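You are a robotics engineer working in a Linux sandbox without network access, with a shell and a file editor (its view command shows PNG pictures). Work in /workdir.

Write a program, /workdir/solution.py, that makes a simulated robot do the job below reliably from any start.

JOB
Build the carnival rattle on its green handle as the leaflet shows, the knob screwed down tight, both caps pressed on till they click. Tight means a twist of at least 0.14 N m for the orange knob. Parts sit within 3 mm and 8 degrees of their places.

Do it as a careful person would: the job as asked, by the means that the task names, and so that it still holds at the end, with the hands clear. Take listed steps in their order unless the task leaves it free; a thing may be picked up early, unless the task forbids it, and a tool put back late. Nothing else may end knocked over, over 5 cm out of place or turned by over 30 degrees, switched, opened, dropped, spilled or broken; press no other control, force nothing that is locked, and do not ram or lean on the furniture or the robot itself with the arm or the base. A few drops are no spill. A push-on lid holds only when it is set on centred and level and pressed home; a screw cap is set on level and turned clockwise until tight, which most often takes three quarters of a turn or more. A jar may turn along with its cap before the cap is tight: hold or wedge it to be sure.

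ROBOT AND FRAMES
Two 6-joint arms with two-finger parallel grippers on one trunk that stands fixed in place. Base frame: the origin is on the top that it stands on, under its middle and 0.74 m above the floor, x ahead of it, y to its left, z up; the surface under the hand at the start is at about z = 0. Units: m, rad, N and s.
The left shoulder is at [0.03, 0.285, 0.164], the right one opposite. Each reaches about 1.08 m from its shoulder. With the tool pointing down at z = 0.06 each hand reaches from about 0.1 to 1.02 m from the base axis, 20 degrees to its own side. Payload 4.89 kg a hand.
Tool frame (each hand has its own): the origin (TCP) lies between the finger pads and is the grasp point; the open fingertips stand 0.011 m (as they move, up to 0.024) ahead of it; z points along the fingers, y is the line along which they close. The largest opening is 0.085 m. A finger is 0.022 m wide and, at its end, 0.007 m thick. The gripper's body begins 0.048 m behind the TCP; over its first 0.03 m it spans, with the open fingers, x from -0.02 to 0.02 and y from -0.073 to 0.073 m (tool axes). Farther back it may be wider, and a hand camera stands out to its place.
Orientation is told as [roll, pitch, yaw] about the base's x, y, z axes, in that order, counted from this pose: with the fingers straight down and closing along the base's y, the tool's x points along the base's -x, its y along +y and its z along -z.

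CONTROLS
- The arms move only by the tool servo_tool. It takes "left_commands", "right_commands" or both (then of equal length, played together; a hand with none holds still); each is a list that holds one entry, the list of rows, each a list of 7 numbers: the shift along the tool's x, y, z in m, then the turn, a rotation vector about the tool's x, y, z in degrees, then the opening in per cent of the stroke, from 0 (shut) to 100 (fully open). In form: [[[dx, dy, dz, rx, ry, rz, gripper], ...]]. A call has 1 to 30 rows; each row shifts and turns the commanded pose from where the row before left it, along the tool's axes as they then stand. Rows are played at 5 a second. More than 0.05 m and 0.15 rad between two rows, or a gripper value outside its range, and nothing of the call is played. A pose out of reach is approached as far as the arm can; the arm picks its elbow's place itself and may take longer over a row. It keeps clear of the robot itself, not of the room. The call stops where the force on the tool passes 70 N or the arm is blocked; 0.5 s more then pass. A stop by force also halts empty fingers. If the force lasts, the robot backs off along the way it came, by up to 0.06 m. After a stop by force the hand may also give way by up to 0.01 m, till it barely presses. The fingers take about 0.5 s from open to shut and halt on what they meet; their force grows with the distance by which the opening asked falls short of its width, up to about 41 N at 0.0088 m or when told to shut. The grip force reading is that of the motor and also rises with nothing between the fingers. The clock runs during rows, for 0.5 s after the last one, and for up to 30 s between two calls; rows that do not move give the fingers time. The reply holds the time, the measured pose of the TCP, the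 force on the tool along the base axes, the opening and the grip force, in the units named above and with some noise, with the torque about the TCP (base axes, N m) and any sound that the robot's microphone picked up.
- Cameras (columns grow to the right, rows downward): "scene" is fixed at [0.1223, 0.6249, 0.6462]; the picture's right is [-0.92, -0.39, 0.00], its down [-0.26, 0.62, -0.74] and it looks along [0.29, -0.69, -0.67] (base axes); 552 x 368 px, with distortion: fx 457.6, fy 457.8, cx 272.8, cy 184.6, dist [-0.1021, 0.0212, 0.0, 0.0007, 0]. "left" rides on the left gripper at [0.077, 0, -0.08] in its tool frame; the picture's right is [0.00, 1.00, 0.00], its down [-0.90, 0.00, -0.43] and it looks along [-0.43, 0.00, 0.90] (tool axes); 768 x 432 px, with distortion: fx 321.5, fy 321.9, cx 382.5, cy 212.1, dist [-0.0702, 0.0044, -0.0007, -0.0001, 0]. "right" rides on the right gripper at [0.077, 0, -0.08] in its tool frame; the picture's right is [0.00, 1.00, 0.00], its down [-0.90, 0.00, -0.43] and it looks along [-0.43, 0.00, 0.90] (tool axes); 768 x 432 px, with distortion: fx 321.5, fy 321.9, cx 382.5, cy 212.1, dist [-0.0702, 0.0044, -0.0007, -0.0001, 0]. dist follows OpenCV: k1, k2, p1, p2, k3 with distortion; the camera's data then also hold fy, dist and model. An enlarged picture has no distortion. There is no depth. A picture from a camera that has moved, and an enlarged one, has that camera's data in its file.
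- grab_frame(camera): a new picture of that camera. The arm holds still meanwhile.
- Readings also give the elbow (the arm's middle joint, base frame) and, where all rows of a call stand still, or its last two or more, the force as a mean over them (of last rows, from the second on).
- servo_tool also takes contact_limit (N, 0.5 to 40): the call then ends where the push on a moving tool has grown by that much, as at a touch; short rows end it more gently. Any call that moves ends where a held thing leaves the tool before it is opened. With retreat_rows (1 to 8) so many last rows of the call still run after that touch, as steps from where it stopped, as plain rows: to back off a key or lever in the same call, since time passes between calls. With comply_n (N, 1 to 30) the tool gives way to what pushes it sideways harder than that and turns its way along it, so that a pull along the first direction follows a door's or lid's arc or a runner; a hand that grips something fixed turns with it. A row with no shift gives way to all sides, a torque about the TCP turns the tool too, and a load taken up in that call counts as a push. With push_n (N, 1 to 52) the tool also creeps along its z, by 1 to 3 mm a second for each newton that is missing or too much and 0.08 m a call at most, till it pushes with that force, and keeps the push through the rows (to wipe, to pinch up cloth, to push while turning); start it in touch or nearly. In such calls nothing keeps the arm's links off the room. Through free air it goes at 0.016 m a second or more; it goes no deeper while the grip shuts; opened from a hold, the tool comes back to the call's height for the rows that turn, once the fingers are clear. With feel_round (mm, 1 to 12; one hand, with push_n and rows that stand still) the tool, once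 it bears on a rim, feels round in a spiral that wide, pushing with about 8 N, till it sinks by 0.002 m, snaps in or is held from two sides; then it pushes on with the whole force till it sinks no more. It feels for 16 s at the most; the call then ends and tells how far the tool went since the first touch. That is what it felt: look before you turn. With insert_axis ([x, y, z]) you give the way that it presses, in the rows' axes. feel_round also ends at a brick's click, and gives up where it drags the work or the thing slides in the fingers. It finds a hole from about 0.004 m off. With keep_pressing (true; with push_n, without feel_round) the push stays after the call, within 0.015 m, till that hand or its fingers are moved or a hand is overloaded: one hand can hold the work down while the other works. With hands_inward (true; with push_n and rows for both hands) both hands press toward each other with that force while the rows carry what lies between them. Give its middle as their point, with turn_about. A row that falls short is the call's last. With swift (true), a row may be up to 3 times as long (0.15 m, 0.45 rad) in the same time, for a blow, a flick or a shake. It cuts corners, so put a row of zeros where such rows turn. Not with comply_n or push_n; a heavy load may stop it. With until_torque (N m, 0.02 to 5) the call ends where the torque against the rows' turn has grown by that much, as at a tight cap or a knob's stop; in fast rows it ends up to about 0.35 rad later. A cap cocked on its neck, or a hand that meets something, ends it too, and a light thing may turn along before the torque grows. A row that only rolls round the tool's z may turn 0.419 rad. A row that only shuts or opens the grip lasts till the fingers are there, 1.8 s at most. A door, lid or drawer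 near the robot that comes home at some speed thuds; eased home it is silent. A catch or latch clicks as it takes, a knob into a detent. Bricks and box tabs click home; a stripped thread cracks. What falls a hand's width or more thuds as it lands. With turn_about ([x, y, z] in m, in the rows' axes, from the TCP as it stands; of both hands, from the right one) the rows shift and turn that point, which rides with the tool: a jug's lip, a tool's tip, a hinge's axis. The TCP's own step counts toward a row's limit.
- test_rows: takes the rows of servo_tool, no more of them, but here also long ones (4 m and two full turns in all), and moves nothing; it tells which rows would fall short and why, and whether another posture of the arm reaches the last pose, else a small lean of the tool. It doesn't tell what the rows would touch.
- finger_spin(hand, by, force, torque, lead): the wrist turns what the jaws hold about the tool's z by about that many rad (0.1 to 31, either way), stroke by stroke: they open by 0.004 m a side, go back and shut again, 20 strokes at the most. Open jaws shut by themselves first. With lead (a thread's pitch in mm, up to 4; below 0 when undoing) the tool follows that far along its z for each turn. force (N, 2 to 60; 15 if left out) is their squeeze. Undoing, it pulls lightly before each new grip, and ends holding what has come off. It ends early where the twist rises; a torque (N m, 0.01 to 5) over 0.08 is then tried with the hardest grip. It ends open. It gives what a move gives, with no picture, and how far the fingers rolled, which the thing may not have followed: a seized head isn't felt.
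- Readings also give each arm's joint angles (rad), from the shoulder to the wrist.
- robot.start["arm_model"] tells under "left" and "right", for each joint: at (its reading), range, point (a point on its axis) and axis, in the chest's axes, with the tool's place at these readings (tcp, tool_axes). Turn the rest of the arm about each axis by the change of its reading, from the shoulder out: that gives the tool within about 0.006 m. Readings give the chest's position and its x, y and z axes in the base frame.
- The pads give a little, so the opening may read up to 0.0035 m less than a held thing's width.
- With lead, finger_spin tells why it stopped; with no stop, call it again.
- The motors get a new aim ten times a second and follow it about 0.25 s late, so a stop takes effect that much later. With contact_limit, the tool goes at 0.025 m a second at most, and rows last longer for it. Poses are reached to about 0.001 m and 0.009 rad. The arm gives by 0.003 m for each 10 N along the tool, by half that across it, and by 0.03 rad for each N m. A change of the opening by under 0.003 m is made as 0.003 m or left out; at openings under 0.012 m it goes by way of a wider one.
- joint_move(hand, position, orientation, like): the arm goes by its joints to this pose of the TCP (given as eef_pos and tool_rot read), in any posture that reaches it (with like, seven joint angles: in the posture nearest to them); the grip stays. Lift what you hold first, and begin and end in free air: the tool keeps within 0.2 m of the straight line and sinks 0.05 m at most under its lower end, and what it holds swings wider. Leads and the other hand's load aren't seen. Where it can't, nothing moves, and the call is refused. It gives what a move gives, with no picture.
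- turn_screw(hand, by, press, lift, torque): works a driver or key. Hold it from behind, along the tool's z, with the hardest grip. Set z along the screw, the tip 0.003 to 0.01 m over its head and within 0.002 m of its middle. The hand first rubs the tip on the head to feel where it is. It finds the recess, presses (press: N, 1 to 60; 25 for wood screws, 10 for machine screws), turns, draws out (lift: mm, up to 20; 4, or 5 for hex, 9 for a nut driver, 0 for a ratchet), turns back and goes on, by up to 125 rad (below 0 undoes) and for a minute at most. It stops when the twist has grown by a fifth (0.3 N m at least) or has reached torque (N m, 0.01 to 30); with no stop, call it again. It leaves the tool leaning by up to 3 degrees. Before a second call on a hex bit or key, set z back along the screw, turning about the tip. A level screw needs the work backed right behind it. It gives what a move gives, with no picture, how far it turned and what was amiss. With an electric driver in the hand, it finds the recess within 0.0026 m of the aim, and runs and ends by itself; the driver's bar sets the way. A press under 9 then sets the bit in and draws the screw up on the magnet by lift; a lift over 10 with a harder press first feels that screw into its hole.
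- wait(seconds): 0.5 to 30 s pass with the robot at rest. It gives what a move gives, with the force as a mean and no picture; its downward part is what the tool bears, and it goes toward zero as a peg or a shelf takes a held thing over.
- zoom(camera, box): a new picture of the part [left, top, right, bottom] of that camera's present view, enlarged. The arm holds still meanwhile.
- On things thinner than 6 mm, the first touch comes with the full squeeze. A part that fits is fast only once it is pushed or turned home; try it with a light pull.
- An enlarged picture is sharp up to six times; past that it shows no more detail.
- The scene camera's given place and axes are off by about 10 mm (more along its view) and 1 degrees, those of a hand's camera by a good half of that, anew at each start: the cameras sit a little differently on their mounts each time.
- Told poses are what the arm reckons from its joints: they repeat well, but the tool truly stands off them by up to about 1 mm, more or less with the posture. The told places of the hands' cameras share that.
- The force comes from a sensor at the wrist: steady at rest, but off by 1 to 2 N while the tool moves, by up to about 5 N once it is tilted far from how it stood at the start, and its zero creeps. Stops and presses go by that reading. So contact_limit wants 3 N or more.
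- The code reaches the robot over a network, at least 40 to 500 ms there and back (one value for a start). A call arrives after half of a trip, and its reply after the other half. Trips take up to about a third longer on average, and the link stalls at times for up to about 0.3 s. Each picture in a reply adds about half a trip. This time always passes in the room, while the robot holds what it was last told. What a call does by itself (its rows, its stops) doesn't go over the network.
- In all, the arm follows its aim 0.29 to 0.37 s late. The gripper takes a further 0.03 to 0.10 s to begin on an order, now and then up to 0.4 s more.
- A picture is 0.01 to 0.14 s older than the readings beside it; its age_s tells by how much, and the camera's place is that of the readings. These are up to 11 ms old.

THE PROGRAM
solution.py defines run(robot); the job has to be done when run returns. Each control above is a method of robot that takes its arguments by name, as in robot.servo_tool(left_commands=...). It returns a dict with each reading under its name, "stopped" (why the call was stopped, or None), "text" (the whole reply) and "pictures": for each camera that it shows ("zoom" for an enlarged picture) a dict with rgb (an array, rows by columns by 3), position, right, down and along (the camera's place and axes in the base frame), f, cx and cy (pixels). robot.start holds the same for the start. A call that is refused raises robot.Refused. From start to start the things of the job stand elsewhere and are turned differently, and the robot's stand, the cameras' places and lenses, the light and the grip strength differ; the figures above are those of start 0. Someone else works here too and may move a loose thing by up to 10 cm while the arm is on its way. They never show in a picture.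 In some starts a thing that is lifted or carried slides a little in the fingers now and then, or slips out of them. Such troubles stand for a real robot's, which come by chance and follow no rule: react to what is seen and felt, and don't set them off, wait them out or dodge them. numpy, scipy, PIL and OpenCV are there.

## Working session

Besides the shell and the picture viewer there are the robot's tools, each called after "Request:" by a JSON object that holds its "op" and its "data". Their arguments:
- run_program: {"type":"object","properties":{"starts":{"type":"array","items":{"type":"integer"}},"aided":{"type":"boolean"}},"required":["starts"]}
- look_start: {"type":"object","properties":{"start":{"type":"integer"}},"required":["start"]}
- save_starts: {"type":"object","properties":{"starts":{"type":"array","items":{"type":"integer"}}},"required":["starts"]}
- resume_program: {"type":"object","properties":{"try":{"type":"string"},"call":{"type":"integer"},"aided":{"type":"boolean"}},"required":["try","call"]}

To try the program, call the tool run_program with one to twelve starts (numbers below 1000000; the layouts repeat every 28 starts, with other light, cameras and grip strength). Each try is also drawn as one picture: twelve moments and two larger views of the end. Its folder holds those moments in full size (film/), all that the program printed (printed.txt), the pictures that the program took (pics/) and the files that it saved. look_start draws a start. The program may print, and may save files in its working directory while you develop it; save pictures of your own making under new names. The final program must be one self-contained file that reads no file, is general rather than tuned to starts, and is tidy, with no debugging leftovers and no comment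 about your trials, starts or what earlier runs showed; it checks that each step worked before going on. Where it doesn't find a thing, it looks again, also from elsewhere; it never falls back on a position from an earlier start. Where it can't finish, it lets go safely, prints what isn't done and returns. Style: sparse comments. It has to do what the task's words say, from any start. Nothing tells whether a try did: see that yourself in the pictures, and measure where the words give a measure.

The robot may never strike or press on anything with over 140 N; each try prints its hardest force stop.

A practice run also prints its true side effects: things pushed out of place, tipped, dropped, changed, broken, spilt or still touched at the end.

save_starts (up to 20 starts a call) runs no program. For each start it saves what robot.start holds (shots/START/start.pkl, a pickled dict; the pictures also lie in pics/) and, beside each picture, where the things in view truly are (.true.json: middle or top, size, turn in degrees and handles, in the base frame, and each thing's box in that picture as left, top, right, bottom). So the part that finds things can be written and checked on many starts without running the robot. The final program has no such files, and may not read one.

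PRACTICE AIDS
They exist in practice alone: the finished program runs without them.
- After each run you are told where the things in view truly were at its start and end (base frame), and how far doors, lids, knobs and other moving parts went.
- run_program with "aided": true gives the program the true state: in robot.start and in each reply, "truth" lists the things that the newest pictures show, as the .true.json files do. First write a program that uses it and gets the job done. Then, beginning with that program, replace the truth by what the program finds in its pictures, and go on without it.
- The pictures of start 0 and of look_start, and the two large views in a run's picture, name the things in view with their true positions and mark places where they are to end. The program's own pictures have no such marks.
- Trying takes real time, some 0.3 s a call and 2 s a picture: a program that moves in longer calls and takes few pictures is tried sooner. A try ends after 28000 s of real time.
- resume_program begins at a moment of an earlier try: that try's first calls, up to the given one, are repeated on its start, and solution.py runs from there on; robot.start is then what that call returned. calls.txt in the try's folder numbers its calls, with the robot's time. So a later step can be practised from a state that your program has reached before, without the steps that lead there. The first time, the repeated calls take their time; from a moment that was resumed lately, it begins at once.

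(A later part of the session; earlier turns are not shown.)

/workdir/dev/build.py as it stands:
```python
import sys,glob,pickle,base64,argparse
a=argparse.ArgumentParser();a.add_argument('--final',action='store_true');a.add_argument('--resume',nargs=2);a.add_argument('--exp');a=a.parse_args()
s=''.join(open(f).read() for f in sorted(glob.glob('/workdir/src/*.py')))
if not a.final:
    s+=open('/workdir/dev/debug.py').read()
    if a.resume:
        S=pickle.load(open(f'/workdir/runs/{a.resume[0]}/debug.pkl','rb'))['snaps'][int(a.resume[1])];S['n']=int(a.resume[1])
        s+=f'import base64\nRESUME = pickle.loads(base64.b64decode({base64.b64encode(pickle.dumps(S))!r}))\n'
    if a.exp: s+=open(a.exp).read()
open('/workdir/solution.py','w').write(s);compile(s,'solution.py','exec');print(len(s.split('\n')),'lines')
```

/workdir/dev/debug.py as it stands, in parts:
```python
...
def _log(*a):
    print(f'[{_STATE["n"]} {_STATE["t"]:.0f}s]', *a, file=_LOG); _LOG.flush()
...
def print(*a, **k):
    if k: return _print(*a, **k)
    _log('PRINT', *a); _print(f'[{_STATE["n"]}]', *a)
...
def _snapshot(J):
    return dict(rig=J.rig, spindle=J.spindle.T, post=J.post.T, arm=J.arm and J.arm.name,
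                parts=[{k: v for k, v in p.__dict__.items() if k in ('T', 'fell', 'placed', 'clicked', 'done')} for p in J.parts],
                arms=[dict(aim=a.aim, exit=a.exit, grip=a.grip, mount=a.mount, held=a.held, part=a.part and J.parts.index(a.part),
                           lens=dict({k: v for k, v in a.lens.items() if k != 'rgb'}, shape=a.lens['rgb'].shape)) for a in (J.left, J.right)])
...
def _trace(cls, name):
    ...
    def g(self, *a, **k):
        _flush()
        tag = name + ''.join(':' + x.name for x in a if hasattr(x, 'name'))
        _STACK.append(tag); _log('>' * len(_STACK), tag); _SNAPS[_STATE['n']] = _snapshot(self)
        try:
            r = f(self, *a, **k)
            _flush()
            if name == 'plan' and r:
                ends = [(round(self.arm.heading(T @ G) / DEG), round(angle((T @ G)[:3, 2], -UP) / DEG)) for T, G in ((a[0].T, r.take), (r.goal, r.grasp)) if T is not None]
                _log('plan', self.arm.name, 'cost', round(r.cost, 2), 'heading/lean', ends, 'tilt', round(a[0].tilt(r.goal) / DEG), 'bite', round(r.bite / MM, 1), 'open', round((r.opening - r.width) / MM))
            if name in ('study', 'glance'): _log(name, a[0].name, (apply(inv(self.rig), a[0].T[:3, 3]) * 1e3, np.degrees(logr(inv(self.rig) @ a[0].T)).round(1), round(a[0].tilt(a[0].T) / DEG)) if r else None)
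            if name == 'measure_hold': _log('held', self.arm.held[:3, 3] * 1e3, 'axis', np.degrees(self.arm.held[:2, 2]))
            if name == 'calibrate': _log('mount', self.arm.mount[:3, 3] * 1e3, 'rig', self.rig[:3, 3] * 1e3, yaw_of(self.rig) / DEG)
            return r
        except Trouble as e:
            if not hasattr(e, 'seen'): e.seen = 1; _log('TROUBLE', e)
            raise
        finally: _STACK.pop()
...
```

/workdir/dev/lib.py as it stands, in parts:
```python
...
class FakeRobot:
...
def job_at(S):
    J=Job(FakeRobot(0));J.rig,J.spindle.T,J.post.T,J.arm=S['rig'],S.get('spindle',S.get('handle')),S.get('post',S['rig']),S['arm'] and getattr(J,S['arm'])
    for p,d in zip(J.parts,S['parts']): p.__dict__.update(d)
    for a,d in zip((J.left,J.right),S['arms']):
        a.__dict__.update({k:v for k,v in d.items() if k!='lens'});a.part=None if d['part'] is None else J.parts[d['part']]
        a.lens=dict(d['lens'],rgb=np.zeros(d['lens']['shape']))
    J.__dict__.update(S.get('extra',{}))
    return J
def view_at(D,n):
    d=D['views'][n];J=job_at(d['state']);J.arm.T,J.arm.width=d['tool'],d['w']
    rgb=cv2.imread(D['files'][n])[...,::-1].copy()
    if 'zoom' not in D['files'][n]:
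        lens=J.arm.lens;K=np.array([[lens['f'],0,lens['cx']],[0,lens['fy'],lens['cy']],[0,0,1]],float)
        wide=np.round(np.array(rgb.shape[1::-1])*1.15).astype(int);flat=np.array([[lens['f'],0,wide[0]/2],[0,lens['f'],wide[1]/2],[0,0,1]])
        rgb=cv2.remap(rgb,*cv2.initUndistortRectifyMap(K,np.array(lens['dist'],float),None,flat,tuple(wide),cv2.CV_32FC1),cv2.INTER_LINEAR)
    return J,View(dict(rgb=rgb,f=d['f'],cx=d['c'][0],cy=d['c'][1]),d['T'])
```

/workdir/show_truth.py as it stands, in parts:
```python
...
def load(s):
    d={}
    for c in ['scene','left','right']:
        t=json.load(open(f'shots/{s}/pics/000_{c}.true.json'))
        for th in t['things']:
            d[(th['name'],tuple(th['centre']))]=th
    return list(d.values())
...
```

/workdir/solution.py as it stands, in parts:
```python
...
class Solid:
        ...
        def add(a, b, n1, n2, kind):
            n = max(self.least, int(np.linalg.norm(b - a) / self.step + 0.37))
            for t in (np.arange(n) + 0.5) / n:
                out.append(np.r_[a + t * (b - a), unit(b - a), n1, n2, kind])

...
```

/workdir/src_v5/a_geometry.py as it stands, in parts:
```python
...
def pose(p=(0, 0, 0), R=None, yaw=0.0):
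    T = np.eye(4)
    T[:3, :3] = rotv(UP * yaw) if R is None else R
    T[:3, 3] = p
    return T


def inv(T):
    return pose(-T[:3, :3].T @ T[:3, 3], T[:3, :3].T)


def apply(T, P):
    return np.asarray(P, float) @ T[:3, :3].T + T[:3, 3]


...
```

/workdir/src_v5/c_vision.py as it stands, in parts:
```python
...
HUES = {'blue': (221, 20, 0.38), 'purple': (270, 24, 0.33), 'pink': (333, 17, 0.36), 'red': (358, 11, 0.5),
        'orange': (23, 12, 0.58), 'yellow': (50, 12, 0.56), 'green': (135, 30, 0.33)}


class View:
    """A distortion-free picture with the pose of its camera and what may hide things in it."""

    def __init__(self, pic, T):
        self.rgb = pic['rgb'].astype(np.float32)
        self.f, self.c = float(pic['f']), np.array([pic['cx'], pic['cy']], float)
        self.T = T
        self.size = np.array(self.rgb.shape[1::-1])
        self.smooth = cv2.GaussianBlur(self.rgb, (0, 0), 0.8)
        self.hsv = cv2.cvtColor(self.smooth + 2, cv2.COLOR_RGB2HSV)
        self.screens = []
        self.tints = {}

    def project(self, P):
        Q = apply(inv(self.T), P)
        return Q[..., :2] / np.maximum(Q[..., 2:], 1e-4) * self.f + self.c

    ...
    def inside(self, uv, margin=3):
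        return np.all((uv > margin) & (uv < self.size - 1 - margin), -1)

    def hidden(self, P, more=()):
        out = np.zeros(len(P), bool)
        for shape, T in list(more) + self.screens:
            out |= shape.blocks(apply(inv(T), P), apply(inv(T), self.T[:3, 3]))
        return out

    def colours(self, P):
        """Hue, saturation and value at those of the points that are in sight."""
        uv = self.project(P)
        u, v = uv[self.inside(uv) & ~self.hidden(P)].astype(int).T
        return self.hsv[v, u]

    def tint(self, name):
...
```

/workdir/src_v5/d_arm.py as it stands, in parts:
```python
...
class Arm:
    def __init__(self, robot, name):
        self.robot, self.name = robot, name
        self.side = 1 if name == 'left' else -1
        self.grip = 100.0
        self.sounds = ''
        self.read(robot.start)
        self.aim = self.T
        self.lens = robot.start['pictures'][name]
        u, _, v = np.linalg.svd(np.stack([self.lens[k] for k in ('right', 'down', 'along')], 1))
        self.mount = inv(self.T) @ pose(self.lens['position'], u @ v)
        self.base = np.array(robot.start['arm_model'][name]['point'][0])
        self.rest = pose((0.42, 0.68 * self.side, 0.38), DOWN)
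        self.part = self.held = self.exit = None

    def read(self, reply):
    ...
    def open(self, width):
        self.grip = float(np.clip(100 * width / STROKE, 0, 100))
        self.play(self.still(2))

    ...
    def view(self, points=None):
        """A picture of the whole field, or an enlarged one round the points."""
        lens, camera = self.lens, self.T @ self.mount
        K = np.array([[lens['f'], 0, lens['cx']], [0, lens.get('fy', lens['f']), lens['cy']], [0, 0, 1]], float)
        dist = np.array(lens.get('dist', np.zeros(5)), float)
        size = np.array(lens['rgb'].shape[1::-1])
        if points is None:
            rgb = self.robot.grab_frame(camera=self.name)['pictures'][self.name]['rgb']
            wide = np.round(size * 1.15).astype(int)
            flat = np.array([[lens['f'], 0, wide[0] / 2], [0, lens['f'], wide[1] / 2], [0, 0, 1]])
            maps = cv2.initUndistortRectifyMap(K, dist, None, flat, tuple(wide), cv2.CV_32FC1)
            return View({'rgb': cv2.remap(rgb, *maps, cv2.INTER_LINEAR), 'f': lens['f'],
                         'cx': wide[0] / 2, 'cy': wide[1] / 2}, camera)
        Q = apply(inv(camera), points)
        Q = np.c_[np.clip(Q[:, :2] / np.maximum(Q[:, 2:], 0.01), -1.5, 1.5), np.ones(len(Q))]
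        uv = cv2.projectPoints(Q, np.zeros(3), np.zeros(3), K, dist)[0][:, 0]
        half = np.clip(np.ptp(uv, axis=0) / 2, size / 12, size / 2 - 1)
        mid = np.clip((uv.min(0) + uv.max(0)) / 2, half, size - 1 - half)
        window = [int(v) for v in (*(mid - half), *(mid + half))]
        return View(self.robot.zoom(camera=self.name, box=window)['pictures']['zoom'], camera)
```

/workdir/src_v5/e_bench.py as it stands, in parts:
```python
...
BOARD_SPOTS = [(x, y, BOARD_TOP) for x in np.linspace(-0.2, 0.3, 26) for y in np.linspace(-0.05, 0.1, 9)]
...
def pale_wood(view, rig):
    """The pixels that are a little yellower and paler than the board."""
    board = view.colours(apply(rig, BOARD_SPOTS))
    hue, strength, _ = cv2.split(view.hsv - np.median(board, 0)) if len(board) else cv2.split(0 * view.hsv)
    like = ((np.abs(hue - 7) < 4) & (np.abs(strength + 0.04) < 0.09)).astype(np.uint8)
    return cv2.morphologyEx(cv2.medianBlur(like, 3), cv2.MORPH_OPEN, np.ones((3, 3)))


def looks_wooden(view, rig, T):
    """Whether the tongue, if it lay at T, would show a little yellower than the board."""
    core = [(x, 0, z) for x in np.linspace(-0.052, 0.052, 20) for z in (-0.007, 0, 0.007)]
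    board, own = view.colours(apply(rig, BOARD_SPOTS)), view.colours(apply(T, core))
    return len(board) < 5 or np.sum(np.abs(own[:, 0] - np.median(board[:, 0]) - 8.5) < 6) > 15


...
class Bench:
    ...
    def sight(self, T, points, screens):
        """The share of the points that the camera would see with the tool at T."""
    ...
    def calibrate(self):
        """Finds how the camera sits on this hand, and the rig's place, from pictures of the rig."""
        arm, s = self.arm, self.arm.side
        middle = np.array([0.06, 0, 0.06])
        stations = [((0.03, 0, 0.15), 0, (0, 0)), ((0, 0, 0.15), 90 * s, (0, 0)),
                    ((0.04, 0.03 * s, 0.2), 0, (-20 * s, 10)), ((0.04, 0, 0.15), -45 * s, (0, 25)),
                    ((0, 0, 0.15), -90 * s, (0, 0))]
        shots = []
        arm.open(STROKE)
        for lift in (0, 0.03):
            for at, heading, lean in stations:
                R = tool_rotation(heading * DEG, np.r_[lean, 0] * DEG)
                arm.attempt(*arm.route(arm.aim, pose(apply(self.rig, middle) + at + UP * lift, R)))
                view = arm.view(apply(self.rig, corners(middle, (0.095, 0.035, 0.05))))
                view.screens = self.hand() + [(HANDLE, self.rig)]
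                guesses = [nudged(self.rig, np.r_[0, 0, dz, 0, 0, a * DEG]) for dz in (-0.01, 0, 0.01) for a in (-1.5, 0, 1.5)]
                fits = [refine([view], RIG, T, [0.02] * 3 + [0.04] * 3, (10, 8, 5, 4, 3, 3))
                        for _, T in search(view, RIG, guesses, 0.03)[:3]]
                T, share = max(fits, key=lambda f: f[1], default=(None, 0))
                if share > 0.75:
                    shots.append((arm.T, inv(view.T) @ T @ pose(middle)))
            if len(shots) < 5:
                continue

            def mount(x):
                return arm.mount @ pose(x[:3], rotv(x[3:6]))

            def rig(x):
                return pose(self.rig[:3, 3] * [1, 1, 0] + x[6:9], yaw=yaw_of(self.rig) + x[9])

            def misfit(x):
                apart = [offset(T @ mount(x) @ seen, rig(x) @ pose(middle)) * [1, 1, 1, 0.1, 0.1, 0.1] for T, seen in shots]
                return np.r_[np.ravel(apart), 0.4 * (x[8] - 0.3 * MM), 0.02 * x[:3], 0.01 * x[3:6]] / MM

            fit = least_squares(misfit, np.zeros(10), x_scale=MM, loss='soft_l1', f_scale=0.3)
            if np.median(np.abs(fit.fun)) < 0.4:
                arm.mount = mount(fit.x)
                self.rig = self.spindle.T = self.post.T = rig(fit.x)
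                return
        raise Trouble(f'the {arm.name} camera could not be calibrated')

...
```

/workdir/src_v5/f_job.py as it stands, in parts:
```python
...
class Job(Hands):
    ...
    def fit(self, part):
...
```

Request:
{"op": "save_starts", "data": {"starts": [260,261,262,263,264,265,266,267,268,269,270,271,272,273,274,275,276,277,278,279]}}

```text
shots/260: start.pkl, pics/000_scene.true.json, pics/000_right.true.json, pics/000_left.true.json
shots/261: start.pkl, pics/000_scene.true.json, pics/000_right.true.json, pics/000_left.true.json
shots/262: start.pkl, pics/000_scene.true.json, pics/000_right.true.json, pics/000_left.true.json
shots/263: start.pkl, pics/000_scene.true.json, pics/000_right.true.json, pics/000_left.true.json
shots/264: start.pkl, pics/000_scene.true.json, pics/000_right.true.json, pics/000_left.true.json
shots/265: start.pkl, pics/000_scene.true.json, pics/000_right.true.json, pics/000_left.true.json
shots/266: start.pkl, pics/000_scene.true.json, pics/000_right.true.json, pics/000_left.true.json
shots/267: start.pkl, pics/000_scene.true.json, pics/000_right.true.json, pics/000_left.true.json
shots/268: start.pkl, pics/000_scene.true.json, pics/000_right.true.json, pics/000_left.true.json
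shots/269: start.pkl, pics/000_scene.true.json, pics/000_right.true.json, pics/000_left.true.json
shots/270: start.pkl, pics/000_scene.true.json, pics/000_right.true.json, pics/000_left.true.json
shots/271: start.pkl, pics/000_scene.true.json, pics/000_right.true.json, pics/000_left.true.json
shots/272: start.pkl, pics/000_scene.true.json, pics/000_right.true.json, pics/000_left.true.json
shots/273: start.pkl, pics/000_scene.true.json, pics/000_right.true.json, pics/000_left.true.json
shots/274: start.pkl, pics/000_scene.true.json, pics/000_right.true.json, pics/000_left.true.json
shots/275: start.pkl, pics/000_scene.true.json, pics/000_right.true.json, pics/000_left.true.json
shots/276: start.pkl, pics/000_scene.true.json, pics/000_right.true.json, pics/000_left.true.json
shots/277: start.pkl, pics/000_scene.true.json, pics/000_right.true.json, pics/000_left.true.json
shots/278: start.pkl, pics/000_scene.true.json, pics/000_right.true.json, pics/000_left.true.json
shots/279: start.pkl, pics/000_scene.true.json, pics/000_right.true.json, pics/000_left.true.json
```

Request:
{"op": "save_starts", "data": {"starts": [280,281,282,283,284,285,286,287,288,289,290,291,292,293,294,295,296,297,298,299]}}

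```text
shots/280: start.pkl, pics/000_scene.true.json, pics/000_right.true.json, pics/000_left.true.json
shots/281: start.pkl, pics/000_scene.true.json, pics/000_right.true.json, pics/000_left.true.json
shots/282: start.pkl, pics/000_scene.true.json, pics/000_right.true.json, pics/000_left.true.json
shots/283: start.pkl, pics/000_scene.true.json, pics/000_right.true.json, pics/000_left.true.json
shots/284: start.pkl, pics/000_scene.true.json, pics/000_right.true.json, pics/000_left.true.json
shots/285: start.pkl, pics/000_scene.true.json, pics/000_right.true.json, pics/000_left.true.json
shots/286: start.pkl, pics/000_scene.true.json, pics/000_right.true.json, pics/000_left.true.json
shots/287: start.pkl, pics/000_scene.true.json, pics/000_right.true.json, pics/000_left.true.json
shots/288: start.pkl, pics/000_scene.true.json, pics/000_right.true.json, pics/000_left.true.json
shots/289: start.pkl, pics/000_scene.true.json, pics/000_right.true.json, pics/000_left.true.json
shots/290: start.pkl, pics/000_scene.true.json, pics/000_right.true.json, pics/000_left.true.json
shots/291: start.pkl, pics/000_scene.true.json, pics/000_right.true.json, pics/000_left.true.json
shots/292: start.pkl, pics/000_scene.true.json, pics/000_right.true.json, pics/000_left.true.json
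shots/293: start.pkl, pics/000_scene.true.json, pics/000_right.true.json, pics/000_left.true.json
shots/294: start.pkl, pics/000_scene.true.json, pics/000_right.true.json, pics/000_left.true.json
shots/295: start.pkl, pics/000_scene.true.json, pics/000_right.true.json, pics/000_left.true.json
shots/296: start.pkl, pics/000_scene.true.json, pics/000_right.true.json, pics/000_left.true.json
shots/297: start.pkl, pics/000_scene.true.json, pics/000_right.true.json, pics/000_left.true.json
shots/298: start.pkl, pics/000_scene.true.json, pics/000_right.true.json, pics/000_left.true.json
shots/299: start.pkl, pics/000_scene.true.json, pics/000_right.true.json, pics/000_left.true.json
```

```bash
cd /workdir && cat > dev/c2.py <<'EOF'
exec(open('/workdir/dev/lib.py').read())
def stats(rgb,lens):
    rgb=rgb.astype(np.float32)
    low=rgb[330:432,100:690].reshape(-1,3);v=low.mean(1)
    dark=low[v<np.percentile(v,25)].mean(0)
    g=rgb.mean(2);hi=g-cv2.GaussianBlur(g,(0,0),1.2);noise=np.median(np.abs(hi))*1.48
    e1=np.percentile(np.abs(cv2.Sobel(cv2.GaussianBlur(g,(0,0),.5),5,1,0)),99.7);e2=np.percentile(np.abs(cv2.Sobel(cv2.GaussianBlur(g,(0,0),2),5,1,0)),99.7)
    m=np.median(rgb.reshape(-1,3),0)
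    return [dark[0]/dark[1],dark[2]/dark[1],dark[1],m[0]/m[1],m[2]/m[1],m[1],noise,e1/e2,(rgb.max(2)>250).mean()]
R={}
for n in sorted(map(int,os.listdir('shots'))):
    S=FakeRobot(n).start
    for c in('right','left'): R[n,c[0]]=stats(S['pictures'][c]['rgb'],S['pictures'][c])
A=np.array(list(R.values()));K=list(R)
print(len(K));print(np.percentile(A,[0,2,16,50,84,98,100],axis=0))
med=np.median(A,0);mad=np.median(np.abs(A-med),0)*1.48+1e-3
for k,a in R.items():
    if (np.abs(a-med)/mad)[[0,1,5,6,7]].max()>3: print(k,np.array(a))
pickle.dump(R,open('/tmp/R.pkl','wb'))
EOF
python3 dev/c2.py
```

```text
262
[[  0.64   0.83  14.42   0.71   0.81  96.     0.65   1.63   0.  ]
 [  0.95   0.89  17.04   0.94   0.87  99.44   0.7    1.75   0.  ]
 [  0.99   0.92  21.04   0.98   0.91 112.     0.83   1.92   0.  ]
 [  1.04   0.96  26.57   1.02   0.95 126.     1.25   2.14   0.  ]
 [  1.08   1.    33.15   1.06   0.98 145.     1.86   2.38   0.  ]
 [  1.14   1.04  41.46   1.12   1.01 161.     2.33   2.54   0.  ]
 [  1.21   1.21  44.04   1.19   1.14 181.     2.52   2.63   0.02]]
(3, 'r') [  1.21   0.89  23.9    1.14   0.89 107.     0.95   2.07   0.  ]
(104, 'l') [  0.64   1.21  35.29   0.71   1.14 165.     0.73   2.32   0.02]
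(206, 'l') [  1.08   0.97  33.52   1.02   0.94 177.     0.72   2.28   0.  ]
(210, 'l') [  1.06   0.96  43.65   1.04   0.97 181.     2.01   2.03   0.  ]
(250, 'l') [  1.08   0.83  23.25   1.03   0.82 142.     0.95   2.37   0.  ]
(293, 'l') [  0.89   1.03  36.39   0.97   0.99 140.     0.76   2.09   0.  ]
```

```bash
cd /workdir && python3 dev/c1.py > /tmp/c1.txt; python3 - <<'EOF'
import numpy as np,cv2,glob
rows=[]
for l in open('/tmp/c1.txt'):
    t=l.replace('|','').split();n=t[0]
    r=sorted(glob.glob(f'runs/0[123]*_start{n}/pics/000_left.png'))[-1]
    for c,o in(('right',1),('left',13)):
        rgb=cv2.imread(r.replace('left',c))[...,::-1].astype(np.float32)
        B=np.array(t[o+1:o+3],float)
        low=rgb[330:432,100:690].reshape(-1,3);v=low.mean(1);d=low[v<np.percentile(v,25)].mean(0)
        P=rgb.reshape(-1,3)+1;m=np.median(P[:,[0,2]]/P[:,1:2],0)
        rows.append([*B,*(B/(d[[0,2]]/d[1])),*(B/m)])
A=np.array(rows);np.set_printoptions(precision=3,suppress=True)
print(np.median(A,0),'\n',A.std(0)/A.mean(0),'\n',A.min(0),'\n',A.max(0))
EOF
```

```text
[1.24  0.75  1.195 0.779 1.21  0.781] 
 [0.049 0.044 0.022 0.031 0.011 0.033] 
 [0.86  0.66  1.149 0.727 1.173 0.728] 
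 [1.42  0.91  1.339 0.829 1.24  0.853]
```

```bash
cd /workdir && python3 - <<'EOF'
import sys
sys.path.insert(0,'dev'); from sub import sub
sub('src/c_vision.py',
("""class View:
    \"\"\"A distortion""","""ROOM_TONE, BOARD_TONE = np.array([(1.025, 1, 0.96), (1.24, 1, 0.75)])


def tone(pixels):
    \"\"\"The usual shares of red and blue against green.\"\"\"
    pixels = pixels.reshape(-1, 3) + 0.5
    return np.median(pixels / pixels[:, 1:2], 0)


class View:
    \"\"\"A distortion"""),
("""    def __init__(self, pic, T):
        self.rgb = pic['rgb'].astype(np.float32)""","""    def __init__(self, pic, T, gains):
        self.rgb = (pic['rgb'] * gains).astype(np.float32)"""),
("""    def colours(self, P):
        \"\"\"Hue, saturation and value at those of the points that are in sight.\"\"\"
        uv = self.project(P)
        u, v = uv[self.inside(uv) & ~self.hidden(P)].astype(int).T
        return self.hsv[v, u]
""","""    def pixels(self, P):
        \"\"\"The rows and columns of those of the points that are in sight.\"\"\"
        uv = self.project(P)
        return tuple(uv[self.inside(uv) & ~self.hidden(P)].astype(int).T[::-1])
"""))
sub('src/c_vision.py',("""(135, 30, 0.33)}


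ROOM_TONE""","""(135, 30, 0.33)}
ROOM_TONE"""))
sub('src/d_arm.py',
("        u, _, v = np.linalg.svd","        self.gains = ROOM_TONE / tone(self.lens['rgb'])\n        u, _, v = np.linalg.svd"),
("'cy': wide[1] / 2}, camera)","'cy': wide[1] / 2}, camera, self.gains)"),
("['pictures']['zoom'], camera)","['pictures']['zoom'], camera, self.gains)"))
sub('src/e_bench.py',
("    board = view.colours(apply(rig, BOARD_SPOTS))\n","    board = view.hsv[view.pixels(apply(rig, BOARD_SPOTS))]\n"),
("view.colours(apply(rig, BOARD_SPOTS)), view.colours(apply(T, core))","(view.hsv[view.pixels(P)] for P in (apply(rig, BOARD_SPOTS), apply(T, core)))"),
("Finds how the camera sits on this hand, and the rig's place, from","Finds how the camera sits on this hand, its colour cast and the rig's place, from"),
("        shots = []\n","        shots, board = [], []\n"),
("""                    shots.append((arm.T, inv(view.T) @ T @ pose(middle)))
""","""                    shots.append((arm.T, inv(view.T) @ T @ pose(middle)))
                    board.extend(view.smooth[view.pixels(apply(T, BOARD_SPOTS))])
"""),
("                arm.mount = mount(fit.x)\n","                arm.mount, arm.gains = mount(fit.x), arm.gains * BOARD_TONE / tone(np.array(board))\n"))
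sub('dev/debug.py',("mount=a.mount,","mount=a.mount, gains=a.gains,"),("_log('mount',","_log('gains', self.arm.gains, 'mount',"))
sub('dev/lib.py',("cy=d['c'][1]),d['T'])","cy=d['c'][1]),d['T'],J.arm.gains)"),("        a.__dict__.update({k:v for k,v in d.items() if k!='lens'})","        a.gains=np.ones(3);a.__dict__.update({k:v for k,v in d.items() if k!='lens'})"))
EOF
grep -n "colours(" src/*.py; python3 dev/build.py; python3 - <<'EOF'
import pickle,numpy as np
R=pickle.load(open('/tmp/R.pkl','rb'))
for name,i in (('noise',6),('sharp',7),('bright',5),('blue',4)):
    s=sorted(R,key=lambda k:R[k][i]);print(name,[(k,round(R[k][i],2)) for k in s[:4]+s[-4:]].__repr__().replace('np.float32','').replace('np.float64',''))
EOF
```

```text
1866 lines
noise [((243, 'r'), (0.65)), ((218, 'l'), (0.66)), ((220, 'r'), (0.66)), ((6, 'l'), (0.67)), ((278, 'r'), (2.37)), ((212, 'r'), (2.41)), ((282, 'l'), (2.5)), ((289, 'r'), (2.52))]
sharp [((226, 'r'), (1.63)), ((249, 'r'), (1.65)), ((14, 'r'), (1.73)), ((18, 'r'), (1.75)), ((3, 'l'), (2.57)), ((5, 'l'), (2.59)), ((254, 'l'), (2.59)), ((207, 'l'), (2.63))]
bright [((226, 'r'), (96.0)), ((251, 'r'), (96.0)), ((299, 'l'), (96.0)), ((9, 'r'), (99.0)), ((104, 'l'), (165.0)), ((201, 'l'), (174.0)), ((206, 'l'), (177.0)), ((210, 'l'), (181.0))]
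blue [((208, 'l'), (0.81)), ((250, 'l'), (0.82)), ((228, 'l'), (0.85)), ((289, 'l'), (0.87)), ((23, 'r'), (1.03)), ((282, 'r'), (1.04)), ((10, 'r'), (1.04)), ((104, 'l'), (1.14))]
```

Request:
{"op": "run_program", "data": {"starts": [104,226,289,282,210,250,249,208]}}

```text
start 104: the program ran to its end; ended at 757 s after 338 calls; force stops 0; side effects: none; picture: runs/038_start104/film.png
truly, at the start (base frame, m): blue side plate middle [0.318, 0.122, 0.04], turned -90.0 degrees; yellow cog middle [0.251, 0.013, 0.023], turned 26.0 degrees; thin wooden tongue middle [0.318, -0.07, 0.026], turned -90.0 degrees; red checked side plate middle [0.318, -0.258, 0.022], turned -90.0 degrees; white washer middle [0.248, -0.205, 0.021], turned -90.0 degrees; orange knob middle [0.261, -0.081, 0.02], turned -137.0 degrees; pink cap middle [0.251, -0.032, 0.017], turned 104.0 degrees; pink cap middle [0.2, -0.187, 0.017], turned -56.0 degrees; rattle leaflet middle [0.514, -0.001, 0.133], turned -87.0 degrees; teal painting t-shirt middle [0.47, -0.564, 0.036], its own corners (two of the hem, then the upper outer ends) [[0.549, -0.56, 0.005], [0.477, -0.568, 0.005], [0.421, -0.466, 0.005], [0.525, -0.641, 0.005]], the middle of its top edge [0.386, -0.541, 0.009], 20% lying open; shirt basket middle [0.473, -0.555, 0.045], turned 90.0 degrees
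truly, at the end (base frame, m): blue side plate middle [0.189, -0.072, 0.117], turned -90.0 degrees; yellow cog middle [0.188, -0.014, 0.114], turned 89.0 degrees; purple slotted block middle [0.189, -0.132, 0.114], turned -89.0 degrees; thin wooden tongue middle [0.188, -0.084, 0.113], turned -90.0 degrees; red checked side plate middle [0.189, -0.072, 0.13], turned -90.0 degrees; white washer middle [0.189, -0.014, 0.135], turned 7.0 degrees; orange knob middle [0.188, -0.014, 0.147], turned 122.0 degrees; pink cap middle [0.199, -0.134, 0.14], turned -32.0 degrees; pink cap middle [0.179, -0.134, 0.14], turned -123.0 degrees; teal painting t-shirt middle [0.47, -0.564, 0.036], its own corners (two of the hem, then the upper outer ends) [[0.549, -0.56, 0.005], [0.477, -0.568, 0.005], [0.421, -0.466, 0.005], [0.525, -0.641, 0.005]], the middle of its top edge [0.386, -0.541, 0.009], 20% lying open; shirt basket middle [0.473, -0.555, 0.045], turned 90.0 degrees; folded teal t-shirt middle [0.213, -0.605, 0.031], turned -89.0 degrees; folded teal t-shirt middle [0.223, -0.601, 0.01], turned -91.0 degrees
[338] end 757 s, cpu 59

start 226: the program ran to its end; ended at 643 s after 298 calls; force stops 0; side effects: none; picture: runs/038_start226/film.png
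truly, at the start (base frame, m): blue side plate middle [0.418, 0.172, 0.04], turned -90.0 degrees; yellow cog middle [0.288, 0.174, 0.023], turned -131.0 degrees; purple slotted block middle [0.479, -0.04, 0.019], turned -89.0 degrees; thin wooden tongue middle [0.418, -0.02, 0.026], turned -90.0 degrees; red checked side plate middle [0.418, -0.208, 0.022], turned -90.0 degrees; white washer middle [0.348, -0.155, 0.021], turned -90.0 degrees; orange knob middle [0.339, -0.083, 0.02], turned 52.0 degrees; pink cap middle [0.35, 0.056, 0.017], turned 155.0 degrees; rattle leaflet middle [0.617, 0.07, 0.133], turned -93.0 degrees; teal painting t-shirt middle [0.57, -0.514, 0.036], its own corners (two of the hem, then the upper outer ends) [[0.649, -0.509, 0.005], [0.577, -0.518, 0.005], [0.521, -0.416, 0.005], [0.625, -0.591, 0.005]], the middle of its top edge [0.486, -0.491, 0.009], 20% lying open; shirt basket middle [0.573, -0.505, 0.045], turned 90.0 degrees; rattle handle middle [0.288, 0.035, 0.082], turned -90.0 degrees; rattle work board middle [0.343, -0.02, 0.05], turned -90.0 degrees
truly, at the end (base frame, m): blue side plate middle [0.288, -0.023, 0.117], turned -90.0 degrees; yellow cog middle [0.288, 0.035, 0.114], turned -179.0 degrees; purple slotted block middle [0.289, -0.083, 0.114], turned -89.0 degrees; thin wooden tongue middle [0.288, -0.036, 0.113], turned -89.0 degrees; red checked side plate middle [0.289, -0.023, 0.129], turned -89.0 degrees; white washer middle [0.288, 0.035, 0.134], turned -53.0 degrees; orange knob middle [0.288, 0.035, 0.147], turned -60.0 degrees; pink cap middle [0.278, -0.085, 0.139], turned -83.0 degrees; pink cap middle [0.299, -0.085, 0.139], turned -123.0 degrees; folded teal t-shirt middle [0.313, -0.555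, 0.031], turned -89.0 degrees; folded teal t-shirt middle [0.323, -0.551, 0.01], turned -91.0 degrees; teal painting t-shirt middle [0.57, -0.514, 0.036], its own corners (two of the hem, then the upper outer ends) [[0.649, -0.509, 0.005], [0.577, -0.518, 0.005], [0.521, -0.416, 0.005], [0.625, -0.591, 0.005]], the middle of its top edge [0.486, -0.491, 0.009], 20% lying open; shirt basket middle [0.573, -0.505, 0.045], turned 90.0 degrees; red tape gun middle [0.187, -0.786, 0.029], turned 10.0 degrees
[298] end 643 s, cpu 61

start 289: the program ran to its end; ended at 728 s after 341 calls; force stops 0; side effects: none; picture: runs/038_start289/film.png
truly, at the start (base frame, m): blue side plate middle [0.418, 0.172, 0.04], turned -90.0 degrees; yellow cog middle [0.268, -0.022, 0.023], turned -46.0 degrees; thin wooden tongue middle [0.418, -0.02, 0.026], turned -90.0 degrees; red checked side plate middle [0.418, -0.208, 0.022], turned -90.0 degrees; white washer middle [0.348, -0.155, 0.021], turned -90.0 degrees; pink cap middle [0.365, -0.124, 0.017], turned 166.0 degrees; pink cap middle [0.393, -0.035, 0.017], turned -147.0 degrees; rattle leaflet middle [0.616, -0.093, 0.133], turned -90.0 degrees; rattle work board middle [0.343, -0.02, 0.05], turned -90.0 degrees; rattle handle middle [0.288, 0.035, 0.082], turned -90.0 degrees
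truly, at the end (base frame, m): blue side plate middle [0.289, -0.023, 0.117], turned -90.0 degrees; yellow cog middle [0.288, 0.035, 0.114], turned -90.0 degrees; purple slotted block middle [0.289, -0.083, 0.114], turned -90.0 degrees; thin wooden tongue middle [0.288, -0.035, 0.113], turned -90.0 degrees; red checked side plate middle [0.288, -0.023, 0.129], turned -90.0 degrees; white washer middle [0.288, 0.035, 0.134], turned -136.0 degrees; orange knob middle [0.288, 0.035, 0.147], turned 168.0 degrees; pink cap middle [0.299, -0.085, 0.139], turned 174.0 degrees; pink cap middle [0.278, -0.085, 0.139], turned 123.0 degrees; folded teal t-shirt middle [0.313, -0.555, 0.031], turned -89.0 degrees; folded teal t-shirt middle [0.323, -0.551, 0.01], turned -91.0 degrees; teal painting t-shirt middle [0.57, -0.514, 0.036], its own corners (two of the hem, then the upper outer ends) [[0.649, -0.51, 0.005], [0.577, -0.518, 0.005], [0.521, -0.416, 0.005], [0.625, -0.591, 0.005]], the middle of its top edge [0.486, -0.491, 0.009], 20% lying open; shirt basket middle [0.573, -0.505, 0.045], turned 90.0 degrees; red tape gun middle [0.187, -0.786, 0.029], turned 10.0 degrees
[45] Trying again: the cog is no longer where it was
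[341] end 728 s, cpu 64

start 282: the program ran to its end; ended at 640 s after 310 calls; force stops 0; side effects: none; picture: runs/038_start282/film.png
truly, at the start (base frame, m): blue side plate middle [0.418, 0.172, 0.04], turned -90.0 degrees; yellow cog middle [0.288, 0.174, 0.023], turned -131.0 degrees; purple slotted block middle [0.479, -0.04, 0.019], turned -90.0 degrees; thin wooden tongue middle [0.418, -0.02, 0.026], turned -90.0 degrees; red checked side plate middle [0.418, -0.208, 0.022], turned -90.0 degrees; white washer middle [0.348, -0.155, 0.021], turned -90.0 degrees; orange knob middle [0.339, -0.083, 0.02], turned 52.0 degrees; pink cap middle [0.35, 0.056, 0.017], turned 154.0 degrees; pink cap middle [0.283, -0.21, 0.017], turned -90.0 degrees; rattle leaflet middle [0.617, 0.07, 0.133], turned -93.0 degrees; rattle handle middle [0.288, 0.035, 0.082], turned -90.0 degrees; teal painting t-shirt middle [0.57, -0.514, 0.036], its own corners (two of the hem, then the upper outer ends) [[0.649, -0.51, 0.005], [0.577, -0.518, 0.005], [0.521, -0.416, 0.005], [0.625, -0.591, 0.005]], the middle of its top edge [0.486, -0.491, 0.009], 20% lying open; rattle work board middle [0.343, -0.02, 0.05], turned -90.0 degrees; shirt basket middle [0.573, -0.505, 0.045], turned 90.0 degrees; folded teal t-shirt middle [0.313, -0.555, 0.031], turned -89.0 degrees; folded teal t-shirt middle [0.323, -0.551, 0.01], turned -91.0 degrees
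truly, at the end (base frame, m): blue side plate middle [0.288, -0.023, 0.117], turned -90.0 degrees; yellow cog middle [0.288, 0.035, 0.114], turned 179.0 degrees; purple slotted block middle [0.289, -0.083, 0.114], turned -89.0 degrees; thin wooden tongue middle [0.288, -0.035, 0.113], turned -90.0 degrees; red checked side plate middle [0.288, -0.023, 0.129], turned -90.0 degrees; white washer middle [0.288, 0.035, 0.134], turned -46.0 degrees; orange knob middle [0.288, 0.035, 0.147], turned -59.0 degrees; pink cap middle [0.278, -0.085, 0.139], turned -84.0 degrees; pink cap middle [0.299, -0.085, 0.139], turned -105.0 degrees; folded teal t-shirt middle [0.313, -0.555, 0.031], turned -89.0 degrees; folded teal t-shirt middle [0.323, -0.551, 0.01], turned -91.0 degrees; teal painting t-shirt middle [0.57, -0.514, 0.036], its own corners (two of the hem, then the upper outer ends) [[0.649, -0.51, 0.005], [0.577, -0.518, 0.005], [0.521, -0.416, 0.005], [0.625, -0.591, 0.005]], the middle of its top edge [0.486, -0.491, 0.009], 20% lying open; red tape gun middle [0.187, -0.786, 0.029], turned 10.0 degrees; shirt basket middle [0.573, -0.505, 0.045], turned 90.0 degrees
[310] end 640 s, cpu 63

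start 210: the program ran to its end; ended at 772 s after 338 calls; force stops 0; side effects: none; picture: runs/038_start210/film.png
truly, at the start (base frame, m): blue side plate middle [0.418, 0.172, 0.04], turned -90.0 degrees; yellow cog middle [0.258, 0.087, 0.023], turned -117.0 degrees; purple slotted block middle [0.236, 0.193, 0.023], turned 58.0 degrees; thin wooden tongue middle [0.418, -0.02, 0.026], turned -90.0 degrees; red checked side plate middle [0.418, -0.208, 0.022], turned -90.0 degrees; white washer middle [0.348, -0.155, 0.021], turned -90.0 degrees; orange knob middle [0.378, -0.054, 0.02], turned 4.0 degrees; pink cap middle [0.333, 0.043, 0.017], turned -89.0 degrees; pink cap middle [0.264, -0.132, 0.017], turned -74.0 degrees; rattle leaflet middle [0.61, -0.009, 0.133], turned -83.0 degrees; teal painting t-shirt middle [0.57, -0.514, 0.036], its own corners (two of the hem, then the upper outer ends) [[0.649, -0.509, 0.005], [0.577, -0.518, 0.005], [0.521, -0.416, 0.005], [0.625, -0.591, 0.005]], the middle of its top edge [0.486, -0.491, 0.009], 20% lying open; shirt basket middle [0.573, -0.505, 0.045], turned 90.0 degrees; rattle handle middle [0.288, 0.035, 0.082], turned -90.0 degrees; rattle work board middle [0.343, -0.02, 0.05], turned -90.0 degrees
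truly, at the end (base frame, m): blue side plate middle [0.289, -0.023, 0.117], turned -90.0 degrees; yellow cog middle [0.288, 0.035, 0.114], turned -89.0 degrees; purple slotted block middle [0.289, -0.083, 0.114], turned -90.0 degrees; thin wooden tongue middle [0.289, -0.035, 0.113], turned -90.0 degrees; red checked side plate middle [0.289, -0.023, 0.129], turned -90.0 degrees; white washer middle [0.288, 0.035, 0.134], turned -46.0 degrees; orange knob middle [0.288, 0.035, 0.147], turned -120.0 degrees; pink cap middle [0.299, -0.085, 0.139], turned 39.0 degrees; pink cap middle [0.278, -0.085, 0.139], turned -120.0 degrees; folded teal t-shirt middle [0.313, -0.555, 0.031], turned -89.0 degrees; folded teal t-shirt middle [0.323, -0.551, 0.01], turned -91.0 degrees; teal painting t-shirt middle [0.57, -0.514, 0.036], its own corners (two of the hem, then the upper outer ends) [[0.649, -0.509, 0.005], [0.577, -0.518, 0.005], [0.521, -0.416, 0.005], [0.625, -0.591, 0.005]], the middle of its top edge [0.486, -0.491, 0.009], 20% lying open; red tape gun middle [0.187, -0.786, 0.029], turned 10.0 degrees; shirt basket middle [0.573, -0.505, 0.045], turned 90.0 degrees
[338] end 772 s, cpu 63

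start 250: the program ran to its end; ended at 798 s after 312 calls; force stops 0; side effects: none; picture: runs/038_start250/film.png
truly, at the start (base frame, m): blue side plate middle [0.368, 0.122, 0.04], turned -90.0 degrees; yellow cog middle [0.324, 0.01, 0.023], turned 179.0 degrees; purple slotted block middle [0.279, 0.198, 0.023], turned -25.0 degrees; thin wooden tongue middle [0.368, -0.07, 0.026], turned -90.0 degrees; red checked side plate middle [0.368, -0.258, 0.022], turned -90.0 degrees; white washer middle [0.298, -0.205, 0.021], turned -90.0 degrees; orange knob middle [0.334, -0.139, 0.02], turned -173.0 degrees; pink cap middle [0.295, -0.133, 0.017], turned -4.0 degrees; pink cap middle [0.345, -0.081, 0.017], turned 48.0 degrees; rattle leaflet middle [0.574, -0.066, 0.133], turned -89.0 degrees; shirt basket middle [0.523, -0.555, 0.045], turned 90.0 degrees; teal painting t-shirt middle [0.52, -0.564, 0.036], its own corners (two of the hem, then the upper outer ends) [[0.599, -0.56, 0.005], [0.527, -0.568, 0.005], [0.471, -0.466, 0.005], [0.575, -0.641, 0.005]], the middle of its top edge [0.436, -0.541, 0.009], 20% lying open
truly, at the end (base frame, m): blue side plate middle [0.239, -0.072, 0.117], turned -90.0 degrees; yellow cog middle [0.238, -0.015, 0.114], turned 89.0 degrees; purple slotted block middle [0.239, -0.132, 0.114], turned -90.0 degrees; thin wooden tongue middle [0.239, -0.085, 0.113], turned 90.0 degrees; red checked side plate middle [0.239, -0.072, 0.129], turned -90.0 degrees; white washer middle [0.239, -0.015, 0.134], turned -45.0 degrees; orange knob middle [0.238, -0.014, 0.147], turned -179.0 degrees; pink cap middle [0.229, -0.134, 0.139], turned 178.0 degrees; pink cap middle [0.25, -0.134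, 0.139], turned 2.0 degrees; teal painting t-shirt middle [0.52, -0.564, 0.036], its own corners (two of the hem, then the upper outer ends) [[0.599, -0.56, 0.005], [0.527, -0.568, 0.005], [0.471, -0.466, 0.005], [0.575, -0.641, 0.005]], the middle of its top edge [0.436, -0.541, 0.009], 20% lying open; shirt basket middle [0.523, -0.555, 0.045], turned 90.0 degrees; folded teal t-shirt middle [0.263, -0.605, 0.031], turned -89.0 degrees; folded teal t-shirt middle [0.273, -0.601, 0.01], turned -91.0 degrees
[245] Trying again: the first cap is no longer where it was
[312] end 798 s, cpu 56

start 249: the program ran to its end; ended at 715 s after 340 calls; force stops 0; side effects: none; picture: runs/038_start249/film.png
truly, at the start (base frame, m): blue side plate middle [0.368, 0.072, 0.04], turned -90.0 degrees; yellow cog middle [0.258, 0.017, 0.023], turned -113.0 degrees; purple slotted block middle [0.281, 0.197, 0.019], turned -126.0 degrees; thin wooden tongue middle [0.368, -0.12, 0.026], turned -90.0 degrees; red checked side plate middle [0.368, -0.308, 0.022], turned -90.0 degrees; white washer middle [0.298, -0.255, 0.021], turned -90.0 degrees; orange knob middle [0.325, -0.134, 0.02], turned -170.0 degrees; teal painting t-shirt middle [0.52, -0.614, 0.036], its own corners (two of the hem, then the upper outer ends) [[0.599, -0.61, 0.005], [0.527, -0.618, 0.005], [0.471, -0.516, 0.005], [0.575, -0.691, 0.005]], the middle of its top edge [0.436, -0.591, 0.009], 20% lying open; shirt basket middle [0.523, -0.605, 0.045], turned 90.0 degrees; rattle leaflet middle [0.554, -0.116, 0.133], turned -87.0 degrees; rattle handle middle [0.238, -0.065, 0.082], turned -90.0 degrees
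truly, at the end (base frame, m): blue side plate middle [0.239, -0.122, 0.117], turned -90.0 degrees; yellow cog middle [0.238, -0.065, 0.114], turned -91.0 degrees; purple slotted block middle [0.239, -0.182, 0.114], turned -90.0 degrees; thin wooden tongue middle [0.239, -0.134, 0.113], turned -89.0 degrees; red checked side plate middle [0.239, -0.123, 0.129], turned -89.0 degrees; white washer middle [0.238, -0.064, 0.134], turned -134.0 degrees; orange knob middle [0.238, -0.065, 0.147], turned 89.0 degrees; pink cap middle [0.229, -0.184, 0.139], turned -120.0 degrees; pink cap middle [0.25, -0.184, 0.139], turned -1.0 degrees; teal painting t-shirt middle [0.52, -0.614, 0.036], its own corners (two of the hem, then the upper outer ends) [[0.599, -0.61, 0.005], [0.527, -0.618, 0.005], [0.471, -0.516, 0.005], [0.575, -0.691, 0.005]], the middle of its top edge [0.436, -0.591, 0.009], 20% lying open; shirt basket middle [0.523, -0.605, 0.045], turned 90.0 degrees; folded teal t-shirt middle [0.263, -0.655, 0.031], turned -89.0 degrees; folded teal t-shirt middle [0.273, -0.651, 0.01], turned -91.0 degrees
[120] Trying again: the block is no longer where it was
[340] end 715 s, cpu 78

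start 208: the program ran to its end; ended at 631 s after 287 calls; force stops 0; side effects: none; picture: runs/038_start208/film.png
truly, at the start (base frame, m): blue side plate middle [0.418, 0.272, 0.04], turned -90.0 degrees; yellow cog middle [0.365, 0.118, 0.023], turned -2.0 degrees; purple slotted block middle [0.285, 0.354, 0.023], turned -107.0 degrees; thin wooden tongue middle [0.418, 0.08, 0.026], turned -90.0 degrees; red checked side plate middle [0.418, -0.108, 0.022], turned -90.0 degrees; white washer middle [0.348, -0.055, 0.021], turned -90.0 degrees; orange knob middle [0.332, 0.046, 0.02], turned -103.0 degrees; pink cap middle [0.301, 0.224, 0.017], turned 94.0 degrees; pink cap middle [0.253, 0.215, 0.017], turned 35.0 degrees; rattle handle middle [0.288, 0.135, 0.082], turned -90.0 degrees; rattle work board middle [0.343, 0.08, 0.05], turned -90.0 degrees; rattle leaflet middle [0.599, 0.159, 0.133], turned -91.0 degrees
truly, at the end (base frame, m): blue side plate middle [0.288, 0.076, 0.117], turned -90.0 degrees; yellow cog middle [0.288, 0.134, 0.114], turned 91.0 degrees; purple slotted block middle [0.289, 0.016, 0.114], turned -89.0 degrees; thin wooden tongue middle [0.288, 0.064, 0.113], turned -89.0 degrees; red checked side plate middle [0.288, 0.076, 0.129], turned -89.0 degrees; white washer middle [0.288, 0.134, 0.134], turned -43.0 degrees; orange knob middle [0.288, 0.134, 0.147], turned 29.0 degrees; pink cap middle [0.278, 0.014, 0.139], turned 137.0 degrees; pink cap middle [0.299, 0.014, 0.139], turned 35.0 degrees; red tape gun middle [0.187, -0.686, 0.029], turned 10.0 degrees; carton leaflet middle [0.527, -0.97, 0.133], turned -90.0 degrees; folded teal t-shirt middle [0.313, -0.455, 0.031], turned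 -89.0 degrees; brown carton left top flap middle [0.278, -0.86, 0.008], turned to 0.0 degrees (shut 90.0, open 0.0); folded teal t-shirt middle [0.323, -0.451, 0.01], turned -91.0 degrees
truly, parts that move: brown carton left top flap turns from 90 (shut) to 0 (open) degrees: 0 at the start, 0 to 0 on the way, 0 at the end
[287] end 631 s, cpu 50
```

```bash
cd /workdir && rm -rf src_v6 && cp -r src src_v6 && python3 dev/build.py --final && python3 - <<'EOF'
import ast,re,collections
s=open('solution.py').read();t=ast.parse(s)
words=collections.Counter(re.findall(r'[A-Za-z_]\w*',s))
names=set()
for n in ast.walk(t):
    if isinstance(n,(ast.FunctionDef,ast.ClassDef)): names.add(n.name)
    elif isinstance(n,ast.Name) and isinstance(n.ctx,ast.Store): names.add(n.id)
    elif isinstance(n,ast.Attribute) and isinstance(n.ctx,ast.Store): names.add(n.attr)
    elif isinstance(n,ast.alias): names.add(n.asname or n.name)
    elif isinstance(n,ast.arg): names.add(n.arg)
print('once:',[n for n in names if words[n]<2])
loads={n.attr for n in ast.walk(t) if isinstance(n,ast.Attribute) and isinstance(n.ctx,ast.Load)}
print('attrs never read:',{n.attr for n in ast.walk(t) if isinstance(n,ast.Attribute) and isinstance(n.ctx,ast.Store)}-loads)
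for f in ast.walk(t):
    if isinstance(f,ast.FunctionDef):
        st={n.id for n in ast.walk(f) if isinstance(n,ast.Name) and isinstance(n.ctx,ast.Store)}|{a.arg for a in f.args.args}
        ld={n.id for n in ast.walk(f) if isinstance(n,ast.Name) and isinstance(n.ctx,ast.Load)}
        if st-ld-{'_','self'}: print(f.name,st-ld-{'_','self'})
for i,l in enumerate(s.split('\n')):
    if len(l)>122: print(i+1,len(l),l.strip()[:150])
EOF
grep -n "#" solution.py | cut -c1-130; grep -n "open(\|pickle\|truth" solution.py | cut -c1-80 | head
```

```text
1751 lines
once: ['count', 'run']
attrs never read: {'torque', 'cog'}
blobs {'count'}
any_way {'part', 'grasp'}
939 127 guesses = [nudged(self.rig, np.r_[0, 0, dz, 0, 0, a * DEG]) for dz in (-0.01, 0, 0.01) for a in (-1.5, 0, 1.5)]
956 124 apart = [offset(T @ mount(x) @ seen, rig(x) @ pose(middle)) * [1, 1, 1, 0.1, 0.1, 0.1] for T, seen in shots]
996 123 if part is self.tongue and all(np.linalg.norm((T - self.rig @ S)[:3, 3]) > 8 * MM for S in (part.home, part.seat)):
1067 130 leaning = [[pose(at, rotv(np.r_[lean, 0]) @ rotv(UP * a)) @ way for a in turns[::2] for lean in circle(48 * DEG, n=6)]
1095 124 tiles = apply(self.rig, [(x, y, 0) for x, y in product(*[np.arange(a + reach, b, 1.8 * reach) for a, b in AREA.T])])
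1260 127 gap, spare = max((self.way_room(T, plan.width + 2 * spare, things) + spare, spare) for spare in (5 * MM, 2.5 * MM))
1505 130 if (near.any() and all(self.way_room(S, 0, things, roughly) > 0.8 * MM for roughly in (True, False) for S in stations)
1522 130 if arm.attempt(pose(np.r_[(T[:3, 3] + shift)[:2], start[2, 3]], T[:3, :3]), step=4 * MM, contact_limit=4):
22:# ---------------------------------------------------------------- poses
103:# ---------------------------------------------------------------- shapes (sizes in mm)
229:# ---------------------------------------------------------------- the kit
230:# Rig frame: the origin lies on the table under the handle, x runs to the post, y to the leaflet.
341:# ---------------------------------------------------------------- the hand
381:# ---------------------------------------------------------------- pictures
383:# Hue, its spread and the least saturation.
582:# ---------------------------------------------------------------- an arm
775:# ---------------------------------------------------------------- what stands where
777:# Where the camera goes to look for parts, and the corners of the area that is searched, in the rig frame.
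1144:# ---------------------------------------------------------------- handling
1536:# ---------------------------------------------------------------- building
697:            self.open(self.width + 8 * MM)
721:    def open(self, width):
932:        arm.open(STROKE)
1317:        arm.open(0)
1319:            arm.open(plan.opening)
```

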